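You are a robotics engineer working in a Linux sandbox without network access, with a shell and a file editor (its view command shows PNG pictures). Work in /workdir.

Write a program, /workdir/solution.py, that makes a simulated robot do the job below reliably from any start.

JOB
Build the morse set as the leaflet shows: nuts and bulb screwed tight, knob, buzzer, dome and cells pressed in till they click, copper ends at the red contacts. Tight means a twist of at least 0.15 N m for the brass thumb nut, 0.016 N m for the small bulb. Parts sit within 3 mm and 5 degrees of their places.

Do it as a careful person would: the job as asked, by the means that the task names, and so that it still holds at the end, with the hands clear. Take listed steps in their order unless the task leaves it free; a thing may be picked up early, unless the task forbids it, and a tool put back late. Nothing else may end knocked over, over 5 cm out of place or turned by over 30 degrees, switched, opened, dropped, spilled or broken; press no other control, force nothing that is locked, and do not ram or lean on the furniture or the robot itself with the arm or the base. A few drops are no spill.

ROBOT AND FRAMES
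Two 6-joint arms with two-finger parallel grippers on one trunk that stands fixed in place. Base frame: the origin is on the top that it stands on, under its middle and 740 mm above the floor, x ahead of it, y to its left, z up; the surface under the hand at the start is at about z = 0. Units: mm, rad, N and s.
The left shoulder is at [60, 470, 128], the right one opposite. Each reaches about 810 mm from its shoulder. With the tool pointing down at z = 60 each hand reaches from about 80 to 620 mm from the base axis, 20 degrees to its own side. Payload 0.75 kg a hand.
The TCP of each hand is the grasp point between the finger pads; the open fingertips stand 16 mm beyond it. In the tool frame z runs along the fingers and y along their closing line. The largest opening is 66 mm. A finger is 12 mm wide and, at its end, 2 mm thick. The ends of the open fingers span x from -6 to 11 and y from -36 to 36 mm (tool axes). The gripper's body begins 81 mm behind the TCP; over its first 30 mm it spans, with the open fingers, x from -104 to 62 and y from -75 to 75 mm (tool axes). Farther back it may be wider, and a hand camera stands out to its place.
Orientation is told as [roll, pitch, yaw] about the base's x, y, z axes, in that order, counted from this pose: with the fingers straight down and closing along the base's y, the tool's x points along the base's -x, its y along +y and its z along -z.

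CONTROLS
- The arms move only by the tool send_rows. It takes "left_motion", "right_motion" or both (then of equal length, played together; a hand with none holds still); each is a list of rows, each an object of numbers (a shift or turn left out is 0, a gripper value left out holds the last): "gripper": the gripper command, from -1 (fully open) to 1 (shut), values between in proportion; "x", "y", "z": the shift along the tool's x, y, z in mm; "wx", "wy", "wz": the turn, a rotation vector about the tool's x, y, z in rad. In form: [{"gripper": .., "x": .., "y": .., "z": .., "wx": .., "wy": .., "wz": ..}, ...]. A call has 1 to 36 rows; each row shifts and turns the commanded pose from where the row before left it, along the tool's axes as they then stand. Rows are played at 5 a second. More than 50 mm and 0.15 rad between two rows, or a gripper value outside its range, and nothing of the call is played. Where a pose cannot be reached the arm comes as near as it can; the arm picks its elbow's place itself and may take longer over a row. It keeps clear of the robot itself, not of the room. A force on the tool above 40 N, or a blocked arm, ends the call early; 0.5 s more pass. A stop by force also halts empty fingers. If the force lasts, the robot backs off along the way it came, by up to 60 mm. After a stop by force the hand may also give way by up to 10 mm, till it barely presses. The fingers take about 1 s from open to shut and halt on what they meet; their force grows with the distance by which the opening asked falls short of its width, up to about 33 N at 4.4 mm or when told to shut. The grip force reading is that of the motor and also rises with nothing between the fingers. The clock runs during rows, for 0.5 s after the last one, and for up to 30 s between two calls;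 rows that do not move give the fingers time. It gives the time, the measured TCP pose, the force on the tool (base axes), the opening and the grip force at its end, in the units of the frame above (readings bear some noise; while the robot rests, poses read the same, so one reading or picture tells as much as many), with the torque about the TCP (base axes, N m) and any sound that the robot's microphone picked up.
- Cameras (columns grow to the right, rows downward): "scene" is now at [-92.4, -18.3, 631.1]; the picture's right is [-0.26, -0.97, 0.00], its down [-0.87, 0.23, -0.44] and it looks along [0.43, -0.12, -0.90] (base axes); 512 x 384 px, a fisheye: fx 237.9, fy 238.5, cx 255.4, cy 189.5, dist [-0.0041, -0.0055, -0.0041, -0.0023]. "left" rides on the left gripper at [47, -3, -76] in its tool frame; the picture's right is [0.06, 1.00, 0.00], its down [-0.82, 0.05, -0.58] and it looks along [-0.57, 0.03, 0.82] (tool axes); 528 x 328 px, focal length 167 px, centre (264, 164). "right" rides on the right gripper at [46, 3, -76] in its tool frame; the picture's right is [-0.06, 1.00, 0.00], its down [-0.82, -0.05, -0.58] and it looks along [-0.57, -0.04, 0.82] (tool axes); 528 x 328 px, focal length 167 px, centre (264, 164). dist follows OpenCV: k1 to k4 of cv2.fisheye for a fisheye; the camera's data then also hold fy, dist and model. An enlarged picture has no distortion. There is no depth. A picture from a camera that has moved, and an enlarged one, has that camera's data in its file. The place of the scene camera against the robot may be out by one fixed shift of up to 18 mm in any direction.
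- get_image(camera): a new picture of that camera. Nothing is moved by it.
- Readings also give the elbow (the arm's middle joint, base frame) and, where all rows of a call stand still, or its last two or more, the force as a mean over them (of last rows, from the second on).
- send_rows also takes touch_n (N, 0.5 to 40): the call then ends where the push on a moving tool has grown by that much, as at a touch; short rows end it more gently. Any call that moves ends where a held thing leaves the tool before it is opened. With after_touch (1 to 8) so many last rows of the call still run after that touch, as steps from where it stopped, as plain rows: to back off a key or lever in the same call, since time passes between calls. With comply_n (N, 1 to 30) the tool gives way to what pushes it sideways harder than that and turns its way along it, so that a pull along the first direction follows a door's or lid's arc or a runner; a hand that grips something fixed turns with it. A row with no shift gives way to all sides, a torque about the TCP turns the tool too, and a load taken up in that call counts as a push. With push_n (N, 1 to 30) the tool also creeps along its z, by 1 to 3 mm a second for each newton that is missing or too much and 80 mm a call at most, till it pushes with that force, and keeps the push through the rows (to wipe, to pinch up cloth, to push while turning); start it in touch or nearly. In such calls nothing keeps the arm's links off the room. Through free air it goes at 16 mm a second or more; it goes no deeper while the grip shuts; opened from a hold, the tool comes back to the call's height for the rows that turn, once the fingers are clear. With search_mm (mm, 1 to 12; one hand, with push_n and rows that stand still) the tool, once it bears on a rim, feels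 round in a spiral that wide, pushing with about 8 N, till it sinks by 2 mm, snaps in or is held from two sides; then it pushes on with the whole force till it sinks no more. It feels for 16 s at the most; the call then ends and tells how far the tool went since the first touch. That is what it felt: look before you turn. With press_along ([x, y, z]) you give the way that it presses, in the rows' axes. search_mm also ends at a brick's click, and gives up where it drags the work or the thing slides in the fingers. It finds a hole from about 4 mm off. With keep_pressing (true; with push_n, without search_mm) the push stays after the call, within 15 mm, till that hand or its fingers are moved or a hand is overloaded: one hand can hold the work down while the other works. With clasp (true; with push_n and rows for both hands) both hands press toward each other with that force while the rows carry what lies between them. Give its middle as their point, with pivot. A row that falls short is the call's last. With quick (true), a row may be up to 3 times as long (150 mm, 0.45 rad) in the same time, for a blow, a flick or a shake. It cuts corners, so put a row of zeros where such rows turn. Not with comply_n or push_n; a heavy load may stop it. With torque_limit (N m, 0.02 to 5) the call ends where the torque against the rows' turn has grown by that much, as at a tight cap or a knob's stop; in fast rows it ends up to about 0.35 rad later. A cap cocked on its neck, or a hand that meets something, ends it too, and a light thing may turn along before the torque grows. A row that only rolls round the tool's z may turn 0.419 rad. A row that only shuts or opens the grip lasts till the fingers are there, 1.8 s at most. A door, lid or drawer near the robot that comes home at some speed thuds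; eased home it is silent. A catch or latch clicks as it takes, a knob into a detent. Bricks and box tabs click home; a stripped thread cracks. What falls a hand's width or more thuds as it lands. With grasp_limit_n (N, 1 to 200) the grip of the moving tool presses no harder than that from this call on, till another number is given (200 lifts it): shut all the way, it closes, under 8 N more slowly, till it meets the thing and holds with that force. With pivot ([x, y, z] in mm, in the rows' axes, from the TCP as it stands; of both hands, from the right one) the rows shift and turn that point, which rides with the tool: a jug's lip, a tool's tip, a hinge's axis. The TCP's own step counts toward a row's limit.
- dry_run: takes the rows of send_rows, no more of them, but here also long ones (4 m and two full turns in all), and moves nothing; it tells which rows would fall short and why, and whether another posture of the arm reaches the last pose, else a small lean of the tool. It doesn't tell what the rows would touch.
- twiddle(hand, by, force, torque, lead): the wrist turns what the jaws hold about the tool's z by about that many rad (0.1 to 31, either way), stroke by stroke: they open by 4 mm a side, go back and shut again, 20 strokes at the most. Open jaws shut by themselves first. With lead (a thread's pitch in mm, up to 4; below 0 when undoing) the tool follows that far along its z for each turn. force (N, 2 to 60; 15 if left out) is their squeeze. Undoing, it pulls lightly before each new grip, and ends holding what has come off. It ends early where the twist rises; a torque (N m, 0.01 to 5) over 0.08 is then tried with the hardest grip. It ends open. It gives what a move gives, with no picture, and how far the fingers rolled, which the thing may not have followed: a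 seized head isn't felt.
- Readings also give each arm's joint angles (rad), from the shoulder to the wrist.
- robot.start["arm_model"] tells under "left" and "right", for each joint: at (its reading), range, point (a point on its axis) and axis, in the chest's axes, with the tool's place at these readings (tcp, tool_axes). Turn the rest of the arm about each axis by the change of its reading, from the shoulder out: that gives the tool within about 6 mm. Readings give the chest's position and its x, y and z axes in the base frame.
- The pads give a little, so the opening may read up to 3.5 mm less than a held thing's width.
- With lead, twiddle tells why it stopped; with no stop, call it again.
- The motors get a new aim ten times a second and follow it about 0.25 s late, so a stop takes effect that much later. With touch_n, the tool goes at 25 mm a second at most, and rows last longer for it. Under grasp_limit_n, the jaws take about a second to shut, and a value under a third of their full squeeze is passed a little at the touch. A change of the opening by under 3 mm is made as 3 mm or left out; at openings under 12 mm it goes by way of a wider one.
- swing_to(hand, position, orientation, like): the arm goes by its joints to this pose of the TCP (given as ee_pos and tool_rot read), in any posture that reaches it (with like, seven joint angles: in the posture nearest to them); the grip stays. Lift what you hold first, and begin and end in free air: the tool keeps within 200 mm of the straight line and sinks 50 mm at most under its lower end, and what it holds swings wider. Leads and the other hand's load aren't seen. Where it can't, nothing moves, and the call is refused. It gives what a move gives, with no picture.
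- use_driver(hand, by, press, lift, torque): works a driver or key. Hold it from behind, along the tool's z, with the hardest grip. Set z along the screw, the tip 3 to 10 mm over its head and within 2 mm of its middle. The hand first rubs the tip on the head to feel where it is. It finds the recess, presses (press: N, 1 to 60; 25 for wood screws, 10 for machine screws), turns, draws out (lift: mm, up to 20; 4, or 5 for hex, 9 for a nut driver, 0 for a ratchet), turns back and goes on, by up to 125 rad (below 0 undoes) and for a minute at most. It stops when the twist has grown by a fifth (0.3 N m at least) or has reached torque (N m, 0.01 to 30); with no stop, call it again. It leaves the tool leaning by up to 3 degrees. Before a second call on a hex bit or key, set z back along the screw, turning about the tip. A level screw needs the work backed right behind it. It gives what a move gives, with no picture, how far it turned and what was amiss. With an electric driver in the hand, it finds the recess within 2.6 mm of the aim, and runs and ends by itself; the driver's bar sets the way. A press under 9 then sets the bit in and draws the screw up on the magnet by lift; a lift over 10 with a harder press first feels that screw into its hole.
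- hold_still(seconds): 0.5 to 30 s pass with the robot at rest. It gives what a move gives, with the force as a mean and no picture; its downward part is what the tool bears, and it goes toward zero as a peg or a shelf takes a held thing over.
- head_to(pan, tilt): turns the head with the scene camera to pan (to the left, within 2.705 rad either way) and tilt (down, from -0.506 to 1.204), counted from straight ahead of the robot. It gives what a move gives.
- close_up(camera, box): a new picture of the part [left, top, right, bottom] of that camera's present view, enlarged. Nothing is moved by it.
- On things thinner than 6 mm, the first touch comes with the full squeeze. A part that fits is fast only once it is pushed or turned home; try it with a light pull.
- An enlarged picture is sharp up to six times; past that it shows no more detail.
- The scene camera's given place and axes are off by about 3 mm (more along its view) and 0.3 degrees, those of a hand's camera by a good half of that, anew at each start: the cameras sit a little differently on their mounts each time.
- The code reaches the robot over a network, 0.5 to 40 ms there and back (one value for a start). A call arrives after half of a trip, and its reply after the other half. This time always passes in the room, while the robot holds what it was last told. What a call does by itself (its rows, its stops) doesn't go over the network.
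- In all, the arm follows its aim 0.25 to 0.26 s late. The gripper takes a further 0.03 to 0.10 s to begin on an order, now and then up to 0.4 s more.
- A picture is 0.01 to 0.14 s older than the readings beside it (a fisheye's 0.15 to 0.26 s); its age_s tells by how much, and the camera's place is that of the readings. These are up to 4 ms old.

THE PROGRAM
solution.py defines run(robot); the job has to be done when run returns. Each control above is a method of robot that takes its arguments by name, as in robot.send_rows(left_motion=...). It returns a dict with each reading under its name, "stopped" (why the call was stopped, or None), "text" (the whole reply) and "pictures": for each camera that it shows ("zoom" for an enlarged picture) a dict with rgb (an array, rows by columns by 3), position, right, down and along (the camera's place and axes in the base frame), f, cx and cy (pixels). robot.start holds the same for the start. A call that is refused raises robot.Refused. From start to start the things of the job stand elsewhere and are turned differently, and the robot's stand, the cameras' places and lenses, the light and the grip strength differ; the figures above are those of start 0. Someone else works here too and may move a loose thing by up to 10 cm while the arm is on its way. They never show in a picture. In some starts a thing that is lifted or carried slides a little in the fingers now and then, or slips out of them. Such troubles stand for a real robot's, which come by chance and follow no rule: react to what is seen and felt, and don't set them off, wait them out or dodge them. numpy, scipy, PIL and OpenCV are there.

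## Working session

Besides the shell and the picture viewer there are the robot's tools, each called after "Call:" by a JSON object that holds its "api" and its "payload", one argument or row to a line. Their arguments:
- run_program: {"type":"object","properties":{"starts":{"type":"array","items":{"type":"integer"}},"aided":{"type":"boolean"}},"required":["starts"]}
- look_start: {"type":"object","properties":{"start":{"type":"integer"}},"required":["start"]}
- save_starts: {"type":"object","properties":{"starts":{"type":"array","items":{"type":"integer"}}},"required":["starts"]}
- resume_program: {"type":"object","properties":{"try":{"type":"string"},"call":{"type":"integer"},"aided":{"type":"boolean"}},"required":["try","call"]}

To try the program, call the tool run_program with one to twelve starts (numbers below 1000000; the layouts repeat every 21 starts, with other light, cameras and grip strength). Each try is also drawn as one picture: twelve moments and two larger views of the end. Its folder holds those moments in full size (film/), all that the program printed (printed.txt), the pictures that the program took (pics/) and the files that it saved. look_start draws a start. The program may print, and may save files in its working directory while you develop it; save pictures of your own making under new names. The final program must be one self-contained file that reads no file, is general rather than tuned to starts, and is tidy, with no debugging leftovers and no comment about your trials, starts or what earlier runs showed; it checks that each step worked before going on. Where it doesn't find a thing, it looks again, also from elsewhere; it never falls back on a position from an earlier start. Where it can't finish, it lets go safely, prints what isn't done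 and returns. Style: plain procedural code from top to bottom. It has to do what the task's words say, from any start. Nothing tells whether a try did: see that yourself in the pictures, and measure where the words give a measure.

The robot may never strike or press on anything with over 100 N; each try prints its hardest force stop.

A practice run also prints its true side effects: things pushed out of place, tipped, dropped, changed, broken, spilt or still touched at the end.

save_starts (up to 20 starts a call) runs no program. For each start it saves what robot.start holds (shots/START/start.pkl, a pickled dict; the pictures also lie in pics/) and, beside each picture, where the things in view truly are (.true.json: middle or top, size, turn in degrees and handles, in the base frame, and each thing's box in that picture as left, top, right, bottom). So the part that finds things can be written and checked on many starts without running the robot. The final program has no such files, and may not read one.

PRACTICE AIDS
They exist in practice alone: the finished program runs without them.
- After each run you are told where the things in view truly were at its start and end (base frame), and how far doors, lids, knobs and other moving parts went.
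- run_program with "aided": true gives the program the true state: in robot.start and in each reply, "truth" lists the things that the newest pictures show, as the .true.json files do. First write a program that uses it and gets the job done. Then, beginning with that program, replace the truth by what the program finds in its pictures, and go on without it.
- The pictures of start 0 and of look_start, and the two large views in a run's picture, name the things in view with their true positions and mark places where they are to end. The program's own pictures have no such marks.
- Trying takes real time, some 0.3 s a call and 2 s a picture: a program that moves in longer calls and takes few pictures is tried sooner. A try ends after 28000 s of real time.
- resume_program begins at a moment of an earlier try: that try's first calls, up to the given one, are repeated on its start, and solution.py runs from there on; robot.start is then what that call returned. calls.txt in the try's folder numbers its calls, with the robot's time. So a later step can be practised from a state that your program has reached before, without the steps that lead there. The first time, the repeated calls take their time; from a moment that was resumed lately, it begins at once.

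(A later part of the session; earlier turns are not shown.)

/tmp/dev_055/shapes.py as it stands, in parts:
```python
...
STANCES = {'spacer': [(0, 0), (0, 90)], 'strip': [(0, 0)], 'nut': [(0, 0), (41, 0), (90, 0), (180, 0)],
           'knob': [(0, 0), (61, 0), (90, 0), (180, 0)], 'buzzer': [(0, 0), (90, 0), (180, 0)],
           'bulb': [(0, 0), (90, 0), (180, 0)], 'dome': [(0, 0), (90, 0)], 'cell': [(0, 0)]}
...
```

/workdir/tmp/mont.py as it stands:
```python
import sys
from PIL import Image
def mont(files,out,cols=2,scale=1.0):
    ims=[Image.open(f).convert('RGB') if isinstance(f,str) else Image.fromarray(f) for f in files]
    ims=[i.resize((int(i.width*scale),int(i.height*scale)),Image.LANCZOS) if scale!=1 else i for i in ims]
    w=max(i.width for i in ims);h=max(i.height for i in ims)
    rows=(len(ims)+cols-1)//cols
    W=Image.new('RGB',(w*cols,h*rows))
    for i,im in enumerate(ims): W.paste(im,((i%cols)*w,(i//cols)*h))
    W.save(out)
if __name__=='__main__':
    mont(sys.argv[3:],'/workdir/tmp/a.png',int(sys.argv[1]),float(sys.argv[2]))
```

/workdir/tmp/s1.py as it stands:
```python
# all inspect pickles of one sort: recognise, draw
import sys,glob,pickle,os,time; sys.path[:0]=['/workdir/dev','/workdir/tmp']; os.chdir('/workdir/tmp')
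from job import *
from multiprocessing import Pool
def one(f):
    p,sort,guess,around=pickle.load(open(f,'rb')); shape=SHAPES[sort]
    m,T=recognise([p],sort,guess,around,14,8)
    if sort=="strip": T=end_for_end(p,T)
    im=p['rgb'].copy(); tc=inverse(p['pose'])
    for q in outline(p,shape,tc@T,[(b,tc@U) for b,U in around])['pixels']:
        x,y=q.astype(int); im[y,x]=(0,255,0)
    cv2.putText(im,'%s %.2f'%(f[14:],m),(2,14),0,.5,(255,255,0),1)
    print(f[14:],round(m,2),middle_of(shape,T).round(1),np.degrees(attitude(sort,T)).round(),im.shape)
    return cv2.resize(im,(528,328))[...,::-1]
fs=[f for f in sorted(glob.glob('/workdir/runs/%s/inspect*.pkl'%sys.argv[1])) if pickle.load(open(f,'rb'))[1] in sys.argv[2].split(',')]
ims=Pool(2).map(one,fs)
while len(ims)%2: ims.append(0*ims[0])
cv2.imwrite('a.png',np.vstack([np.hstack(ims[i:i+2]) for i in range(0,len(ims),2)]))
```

```bash
cd /workdir; n=$(grep -n "INSPECT bulb" runs/055_start0/log.txt | head -1 | cut -d: -f1); sed -n "$n,+215p" runs/055_start0/log.txt | grep -v "swing_to\|^scene\|^light\|errors\|dry run" | cut -c1-190 | grep -v "snap .* scene" | head -150
```

```text
INSPECT bulb 0.676 [241.9, -71.92, 25.41] [-91.65, 89.99, 0.0]
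      snap 222 inspect
PLAN bulb right relay 89 False 2 yaw [88.35, 58.53] tilt [0.01, 0.01] grip [0.0, 0.0, 8.0] 8.5
   #853 r send_rows 22  t 1480.1 [242.38, -63.85, 94.18] w 66.0 F [-2.6, -5.0, -2.2]
bulb 0.727 [2.0, -0.07, -0.01, -0.36, 0.4, 0.02] sd [1.27, 0.33, 0.36, 0.93, 1.91, 1.99]
      snap 223 bulb
   #855 r send_rows 13  t 1483.3 [242.13, -63.38, 61.8] w 14.5 F [0.0, 1.1, -1.4]
bulb 0.867 [0.94, 0.01, 0.8, -0.17, 0.65, -0.28] sd [0.75, 0.32, 0.18, 0.87, 1.65, 1.95]
      snap 224 bulb
   #857 r send_rows 14  t 1486.7 [242.14, -64.75, 41.43] w 14.5 F [-0.9, -1.4, -2.5]
  error [0.02, -0.79, -0.05]
  error [0.02, -0.79, -0.05]
   #858 r send_rows 2  t 1487.7 [242.14, -64.65, 41.53] w 14.5 F [1.2, 2.6, -1.2]
   #859 r send_rows 3 {'grasp_limit_n': 13} t 1489.0 [242.14, -64.65, 41.63] w 12.0 F [0.9, 4.1, -0.6]
TROUBLE bulb the bulb is not in the fingers call 859
   #862 r send_rows 2  t 1491.5 [242.14, -64.55, 41.82] w 12.0 F [-0.1, 2.3, 0.0]
   #863 r send_rows 3  t 1492.8 [246.68, -65.67, 42.1] w 25.8 F [-0.8, -3.5, -2.3]
   #864 r send_rows 16  t 1496.6 [245.78, -64.87, 67.31] w 26.0 F [-1.6, -2.9, -2.7]
   #867 r send_rows 30  t 1504.0 [291.45, -479.83, 228.54] w 26.0 F [1.6, 0.4, -0.3]
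TRUTH bulb [243.0, -70.0, 25.0] yaw 178.0 tilt 90
   #877 r send_rows 22  t 1526.3 [245.44, -73.76, 97.43] w 66.0 F [-0.2, -1.7, -0.7]
INSPECT bulb 0.669 [241.89, -71.79, 25.67] [-92.52, 89.99, 0.0]
      snap 228 inspect
PLAN bulb right relay 89 False 2 yaw [87.48, 58.94] tilt [0.01, 0.01] grip [0.0, 0.0, 8.0] 8.5
   #883 r send_rows 22  t 1541.8 [242.2, -63.14, 94.57] w 66.0 F [0.7, 2.2, -0.1]
bulb 0.889 [2.36, 0.14, 0.51, -0.09, 0.39, 0.03] sd [1.15, 0.34, 0.28, 0.94, 1.9, 1.99]
      snap 229 bulb
   #885 r send_rows 13  t 1545.1 [242.5, -65.18, 61.12] w 14.9 F [-2.4, -3.6, -3.1]
bulb 0.882 [0.84, -0.23, 0.61, -0.35, 0.5, -0.16] sd [0.76, 0.3, 0.18, 0.81, 1.73, 1.96]
      snap 230 bulb
   #887 r send_rows 15  t 1548.8 [242.24, -64.75, 41.59] w 14.9 F [-0.4, 0.1, -2.6]
  error [-0.02, -0.55, -0.37]
  error [-0.02, -0.55, -0.37]
   #888 r send_rows 2  t 1549.7 [242.24, -64.75, 41.69] w 14.9 F [1.0, -1.4, -1.0]
   #889 r send_rows 3 {'grasp_limit_n': 13} t 1551.1 [242.46, -64.25, 41.78] w 12.0 F [0.6, 0.0, -0.2]
TROUBLE bulb the bulb is not in the fingers call 889
   #892 r send_rows 2  t 1553.5 [242.67, -63.45, 41.87] w 12.0 F [0.6, -0.3, 0.1]
   #893 r send_rows 3  t 1554.9 [246.51, -64.57, 42.25] w 25.7 F [0.5, -1.8, -2.9]
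   #894 r send_rows 16  t 1558.6 [245.74, -62.59, 65.74] w 26.0 F [4.0, 9.7, 0.5]
   #897 r send_rows 30  t 1566.0 [288.56, -480.67, 230.32] w 26.0 F [2.9, -1.2, 1.8]
TRUTH bulb [245.0, -68.0, 24.0] yaw 178.0 tilt 90
   #907 r send_rows 22  t 1587.8 [245.5, -70.44, 98.91] w 66.0 F [-1.2, -1.0, -0.1]
INSPECT bulb 0.666 [243.04, -70.34, 25.77] [-92.62, 89.98, 0.0]
      snap 234 inspect
PLAN bulb right relay 89 False 2 yaw [-92.62, 58.86] tilt [0.02, 0.02] grip [0.0, 0.0, 21.0] 12.2
   #913 r send_rows 19  t 1603.4 [243.14, -77.24, 94.14] w 66.0 F [1.9, 6.0, -0.5]
bulb 0.774 [-1.31, 0.53, -0.61, -0.39, -0.32, -0.04] sd [1.33, 0.3, 0.46, 0.83, 1.95, 1.98]
      snap 235 bulb
   #915 r send_rows 13  t 1606.7 [243.95, -77.27, 61.7] w 18.5 F [2.0, 2.0, -0.9]
bulb 0.853 [0.03, -0.31, -0.22, 0.39, -1.1, 0.23] sd [1.03, 0.21, 0.35, 0.57, 1.65, 1.95]
      snap 236 bulb
   #917 r send_rows 15  t 1610.4 [243.62, -76.14, 41.77] w 18.5 F [1.0, 2.6, -0.3]
  error [0.64, 0.54, 1.16]
  error [0.64, 0.54, 1.16]
   #918 r send_rows 2  t 1611.3 [243.93, -75.84, 41.76] w 18.5 F [0.0, 0.9, -1.9]
   #919 r send_rows 3 {'grasp_limit_n': 13} t 1612.9 [244.21, -75.84, 42.05] w 12.0 F [1.4, 4.9, 0.1]
   #920 r send_rows 20  t 1617.6 [244.49, -74.96, 90.54] w 12.0 F [0.5, 1.1, -1.3]
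   #923 r send_rows 36  t 1626.3 [164.53, -50.11, 88.76] w 12.0 F [-0.7, -1.9, -2.7]
   #924 r send_rows 15  t 1629.9 [163.54, -49.24, 53.88] w 12.0 F [0.6, 1.5, -2.3]
   #925 r send_rows 10  t 1632.5 [163.16, -48.56, 44.42] w 12.0 F [-0.1, 3.6, -1.5]
  error [0.14, 0.01, -0.34]
   #926 r send_rows 7  t 1634.4 [163.49, -47.28, 41.51] w 12.0 F [0.8, 5.5, 4.1]
  error [0.47, 1.29, 1.95]
   #927 r send_rows 2  t 1635.4 [163.6, -46.88, 41.59] w 12.0 F [-0.3, -0.8, -0.8]
   #928 r send_rows 3  t 1636.7 [163.82, -46.09, 41.67] w 18.0 F [0.7, 5.1, 1.0]
   #929 r send_rows 15  t 1640.3 [163.76, -46.51, 65.77] w 18.0 F [-0.8, 1.9, -1.2]
   #932 r send_rows 31  t 1648.2 [289.14, -480.5, 227.82] w 18.0 F [-2.1, 0.6, -3.0]
   #936 l send_rows 26  t 1654.9 [159.75, -54.4, 99.11] w 66.0 F [-0.9, 8.2, -1.3]
INSPECT bulb 0.612 [161.05, -47.93, 26.36] [58.31, 89.98, 0.0]
      snap 237 inspect
   #940 l send_rows 26  t 1664.4 [289.01, 481.23, 229.04] w 66.0 F [-0.9, -0.9, -2.6]
PLAN bulb right direct False 6 yaw [58.31, 58.86] tilt [29.98, 60.0] grip [0.0, 0.0, 21.0] 12.2
   #945 r send_rows 23  t 1670.6 [169.01, -36.55, 93.79] w 66.0 F [2.3, 8.0, 1.5]
bulb 0.66 [-0.7, -1.51, -2.27, -0.36, -0.46, -0.04] sd [1.39, 0.4, 0.21, 1.11, 1.8, 1.99]
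      snap 238 bulb
   #947 r send_rows 13  t 1673.8 [169.02, -38.54, 59.42] w 23.5 F [-2.2, -7.7, -2.2]
bulb 0.814 [-1.27, -0.1, 0.45, 0.01, -1.52, 0.13] sd [1.09, 0.32, 0.12, 0.86, 1.63, 1.97]
      snap 239 bulb
   #949 r send_rows 18  t 1678.0 [168.93, -38.16, 40.84] w 23.5 F [-0.6, -2.4, -1.5]
  error [0.57, 0.66, 1.01]
  error [0.57, 0.66, 1.01]
   #950 r send_rows 2  t 1679.0 [168.83, -38.45, 41.25] w 23.5 F [1.2, 3.3, -1.8]
   #951 r send_rows 3 {'grasp_limit_n': 13} t 1680.7 [168.63, -38.45, 41.45] w 11.9 F [1.9, 3.3, -0.8]
   #952 r send_rows 21  t 1685.5 [168.49, -38.08, 97.21] w 11.9 F [0.5, 4.1, -0.3]
   #955 r send_rows 36  t 1695.0 [201.39, -133.5, 97.85] w 0.0 F [0.5, 1.4, 1.6] stopped in row 36 (right hand): the held thing left the tool; the commanded pose is now the measured one
TROUBLE bulb stopped in row 36 (right hand): the held thing left the tool; the commanded pose is now the measured one call 956
   #961 r send_rows 36  t 1705.8 [279.88, -443.59, 215.83] w 0.0 F [0.6, 0.5, -2.9]
   #962 r send_rows 7  t 1707.7 [289.56, -479.34, 230.09] w 0.0 F [0.1, 0.1, -1.1]
TRUTH bulb [244.0, -90.0, 25.0] yaw -119.0 tilt 90
   #971 r send_rows 36  t 1731.8 [206.45, -145.48, 90.88] w 23.0 F [-2.6, -6.6, 1.3]
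   #972 r send_rows 10  t 1734.4 [207.23, -145.61, 76.95] w 23.0 F [1.2, -1.6, -1.9]
board 0.268 [-0.17, -1.73, -0.94, 0.66, -0.39, -0.16] sd [0.19, 0.1, 0.11, 0.08, 0.08, 0.06]
      snap 243 board
board 0.735 [1.58, -3.18, -3.51, -0.28, -0.79, -0.36] sd [0.12, 0.06, 0.06, 0.04, 0.04, 0.04]
      snap 244 board
bulb 0.264 [0.03, 0.32, -0.39, -0.04, 0.03, -0.0] sd [1.01, 0.42, 0.47, 1.11, 1.44, 1.5]
      snap 245 bulb
  fitted [0.03, 0.32, -0.39, -0.04, 0.03, -0.0]
board 0.746 [0.23, -0.09, -0.48, -0.04, -0.17, -0.0] sd [0.12, 0.06, 0.06, 0.04, 0.04, 0.04]
      snap 246 board
bulb 0.356 [-0.13, 0.34, -0.29, -0.08, -0.01, -0.01] sd [0.79, 0.29, 0.28, 0.88, 1.38, 1.49]
      snap 247 bulb
  fitted [-0.13, 0.34, 5.21, -0.08, -0.01, -0.01]
   #980 r send_rows 36  t 1744.6 [224.33, -83.6, 115.22] w 65.8 F [-4.2, -10.2, -0.4]
   #981 r send_rows 1  t 1745.3 [224.22, -84.0, 115.24] w 65.8 F [-0.1, -0.3, -0.4]
INSPECT bulb 0.636 [225.96, -85.74, 45.0] [-34.11, 70.65, 0.0]
      snap 248 inspect
PLAN bulb right direct False 6 yaw [145.89, 58.43] tilt [30.65, 40.0] grip [0.0, 0.0, 21.0] 12.2
   #987 r send_rows 30  t 1755.8 [235.74, -92.01, 112.9] w 65.8 F [4.9, 5.9, 0.7]
bulb 0.457 [-7.25, -2.63, 17.16, 3.1, 0.08, 0.89] sd [0.81, 0.39, 0.95, 1.03, 1.7, 2.09]
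      snap 249 bulb
PLAN bulb right direct False 6 yaw [148.2, 58.43] tilt [30.62, 40.0] grip [0.0, 0.0, 21.0] 12.2
   #993 r send_rows 18  t 1762.3 [251.94, -100.5, 112.95] w 65.8 F [-4.8, -5.1, -1.8]
bulb 0.383 [-0.5, -0.61, 0.49, 1.05, 0.32, 0.35] sd [0.98, 0.45, 1.31, 1.2, 1.41, 2.13]
      snap 250 bulb
   #995 r send_rows 13  t 1765.6 [254.34, -99.16, 78.87] w 24.0 F [-0.5, 0.1, -2.1]
bulb 0.453 [-4.22, -0.53, 3.44, 0.43, 0.14, 0.12] sd [0.53, 0.35, 1.31, 0.94, 1.46, 2.02]
      snap 251 bulb
   #997 r send_rows 17  t 1769.7 [258.1, -100.92, 54.77] w 24.0 F [-3.9, -4.7, -1.7]
  error [-0.06, -1.14, -0.07]
  error [-0.06, -1.14, -0.07]
   #998 r send_rows 2  t 1770.7 [258.49, -101.33, 54.56] w 24.0 F [-1.7, -2.2, -0.6]
   #999 r send_rows 3 {'grasp_limit_n': 13} t 1772.8 [259.08, -101.74, 54.65] w 0.0 F [-2.5, -3.9, -1.6]
TROUBLE bulb the bulb is not in the fingers call 999
   #1002 r send_rows 2  t 1775.2 [259.38, -101.55, 54.84] w 0.0 F [-1.0, -0.9, -2.3]
   #1003 r send_rows 3  t 1776.6 [259.87, -101.75, 54.53] w 14.0 F [-3.7, -4.0, -1.0]
   #1004 r send_rows 15  t 1780.2 [271.0, -105.47, 76.56] w 14.0 F [2.4, 2.4, -1.4]
STEP dome call 1004 time 1773.5 1780.2
PLAN dome right direct True 18 yaw [-2.28, -1.57] tilt [0.0, 0.0] grip [0.0, 0.0, 21.0] 28.2
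   #1009 r send_rows 36  t 1789.5 [151.23, -328.01, 93.5] w 66.0 F [5.7, 5.1, 0.2]
   #1010 r send_rows 2  t 1790.5 [151.31, -328.2, 92.53] w 66.0 F [-2.0, -5.6, -0.3]
dome 0.762 [-2.96, 2.27, -0.19, -0.08, 0.0, -1.39] sd [0.12, 0.1, 0.37, 0.22, 0.24, 3.34]
      snap 252 dome
   #1012 r send_rows 13  t 1793.8 [149.23, -325.64, 60.08] w 47.3 F [0.3, 1.0, -1.3]
dome 0.864 [-0.0, -0.02, 0.17, -0.08, 0.17, -0.06] sd [0.08, 0.08, 0.22, 0.19, 0.23, 1.84]
      snap 253 dome
   #1014 r send_rows 18  t 1798.0 [149.85, -324.61, 38.0] w 47.3 F [0.6, -2.3, -2.8]
  error [0.63, 0.96, -0.0]
  error [0.63, 0.96, -0.0]
   #1015 r send_rows 2  t 1799.0 [149.95, -324.51, 38.1] w 47.3 F [-1.5, -4.0, -1.5]
   #1016 r send_rows 3 {'grasp_limit_n': 200} t 1800.5 [150.28, -324.13, 38.38] w 28.8 F [1.2, 2.5, 0.1]
   #1017 r send_rows 25  t 1806.1 [150.67, -324.01, 104.08] w 28.8 F [2.6, 1.0, -0.4]
   #1020 r send_rows 17  t 1810.9 [214.81, -133.53, 101.02] w 36.8 F [-0.1, 0.2, 4.6]
   #1021 r send_rows 2  t 1812.2 [214.6, -134.13, 98.68] w 0.0 F [-1.2, -5.0, 0.3]
DROP dome 15
TROUBLE dome forced drop call 1022
   #1027 r send_rows 20  t 1819.8 [291.48, -479.48, 231.0] w 0.0 F [3.1, 0.4, 1.5]
```

```bash
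cd /workdir; python tmp/mont.py 2 0.9 runs/055_start0/snap/248.jpg runs/055_start0/snap/250.jpg runs/055_start16/snap/$(grep "snap.*inspect" runs/055_start16/log.txt | sed -n 3p | awk '{printf "%03d",$2}').jpg runs/055_start17/snap/$(grep "snap.*inspect" runs/055_start17/log.txt | tail -3 | head -1 | awk '{printf "%03d",$2}').jpg
```

```text
(no output)
```

View /workdir/tmp/a.png

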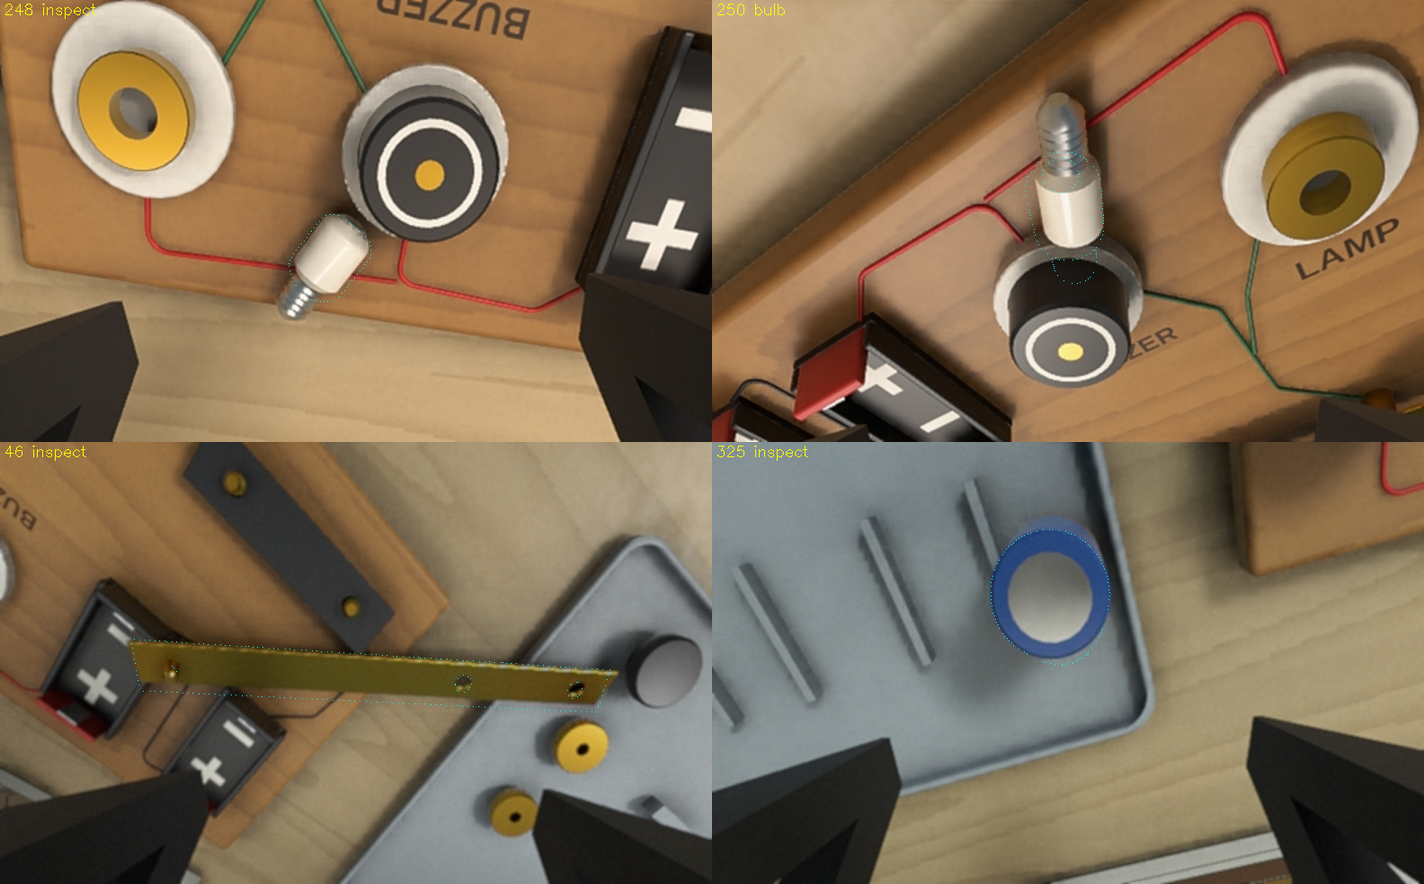

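```bash
cd /workdir
cat tmp/f5.py; cat dev/build.py; cat dev/head.txt
```

```text
# offline finder vs truth for runs: leaflet + parts
import sys,time,os,glob,json,re; sys.path[:0]=['/workdir/dev','/workdir/tmp']; os.chdir('/workdir/tmp')
from job import *
from pic import pic
import find
LOGS=[]
find.note=lambda *a: LOGS.append(a)
NAMES={'spacer':'spacer block','strip':'brass strip','nut':'brass thumb nut','cell':'round cell','knob':'key knob','buzzer':'buzzer','bulb':'small bulb','dome':'lamp dome'}
def truth(run):
    n=int(re.search(r'start(\d+)',run).group(1))%21
    d=json.load(open('/workdir/shots/%d/pics/000_scene.true.json'%n))
    return d['things'] if isinstance(d,dict) else d
def zooms(run):
    Z=[pic(run,int(f.split("/")[-1][:3])) for f in sorted(glob.glob(run+"/pics/*zoom.png"))[:3]]
    for z in Z: z['pose']=camera_pose(z)
    return Z
if __name__=='__main__':
  for s in sys.argv[1:]:
   for run in sorted(glob.glob('/workdir/runs/'+s)):
    Z=zooms(run); tr=truth(run); LOGS.clear()
    scene={'place':np.array([170.0,0,-np.pi/2]),'leaflet':pose((400,0,0)),'loose':[],'fitted':{},'trays':[],'mistakes':[]}; t0=time.time()
    find_board(scene,Z); t1=time.time(); find_parts(scene,Z,map(kind,SEATS),False)
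    L=[t for t in tr if 'leaflet' in t['name']]
    c=apply(scene['leaflet'],(96.5,0,0))
    print(run[-11:],'t %.1f %.1f'%(t1-t0,time.time()-t1),'leaflet err',(c[:2]-L[0]['centre'][:2]).round(0) if L else None, round(np.degrees(heading(scene['leaflet']))-L[0]['yaw']-90,1) if L else None, end=' | ')
    for a in LOGS:
        if a[0]=='light': print(a[1].round(2),end=' ')
        if a[0]=='scene':
            d=min((np.hypot(*(a[3][:2]-t['centre'][:2])) for t in tr if t['name']==NAMES[a[1]]),default=-1)
            print('%s %.2f%s'%(a[1],a[2],'' if d<14 else ' !!%.0f'%d),end=' ')
    print('n',len(scene['loose']))
"""python dev/build.py [dev]: writes /workdir/solution.py from the modules (dev: keeps logging)."""
import re, sys
dev = 'dev' in sys.argv[1:]
HEAD = open('/workdir/dev/head.txt').read()
out = []
for name in 'vis shapes arm see find plan job'.split():
    text = open('/workdir/dev/%s.py' % name).read()
    text = re.sub(r'^from (vis|shapes|arm|see|find|plan) import \*\n', '', text, flags=re.M)
    if not dev:
        text = re.sub(r'^# DEV\n.*?^# END\n?', '', text, flags=re.M | re.S)
        text = re.sub(r'^.*# DEV\n', '', text, flags=re.M)
        text = re.sub(r'^ *(note|snap|trace)\(.*\n', '', text, flags=re.M)
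        text = text.replace('Refused as refusal:\n        return', 'Refused:\n        return')
    out.append(text.strip('\n'))
text = HEAD + '\n\n\n'.join(out) + '\n'
compile(text, 'solution.py', 'exec')
open('/workdir/solution.py', 'w').write(text)
print(len(text.split('\n')), 'lines')
"""Builds the morse set in the leaflet's order.

The head's camera finds the board and the parts; the hands' cameras measure them closely by fitting edge models.
Every part is picked up, sighted over its seat, lowered, pressed or screwed home, and checked."""
```

```bash
cd /workdir; (OMP_NUM_THREADS=1 python tmp/f5.py '051_start2[2-4]' > tmp/base_f5.txt 2>&1; OMP_NUM_THREADS=1 python tmp/s1.py '055_start1[36]' nut,strip,spacer,cell,bulb,dome,buzzer,knob | sort > tmp/base_s1.txt 2>&1); cat tmp/base_f5.txt; wc -l tmp/base_s1.txt; cp -r dev /tmp/dev_055b
```

```text
051_start22 t 6.3 9.5 leaflet err [  6. -63.] -1.0 | [0.93 1.05 1.2 ] knob 0.99 spacer 0.97 buzzer 0.92 dome 0.81 bulb 0.78 strip 0.77 cell 0.76 cell 0.66 nut 0.64 nut 0.63 n 10
051_start23 t 5.7 9.1 leaflet err [-4. -6.] 0.0 | [0.95 1.03 1.13] knob 0.99 spacer 0.97 buzzer 0.87 bulb 0.83 dome 0.81 strip 0.76 cell 0.74 cell 0.68 nut 0.65 nut 0.65 n 10
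051_start24 t 4.7 11.2 leaflet err [ 15. -38.] 0.0 | [1.01 1.03 1.09] knob 0.98 spacer 0.94 buzzer 0.88 bulb 0.85 cell 0.76 strip 0.71 dome 0.70 cell 0.69 nut 0.58 nut 0.57 n 10
22 tmp/base_s1.txt
```

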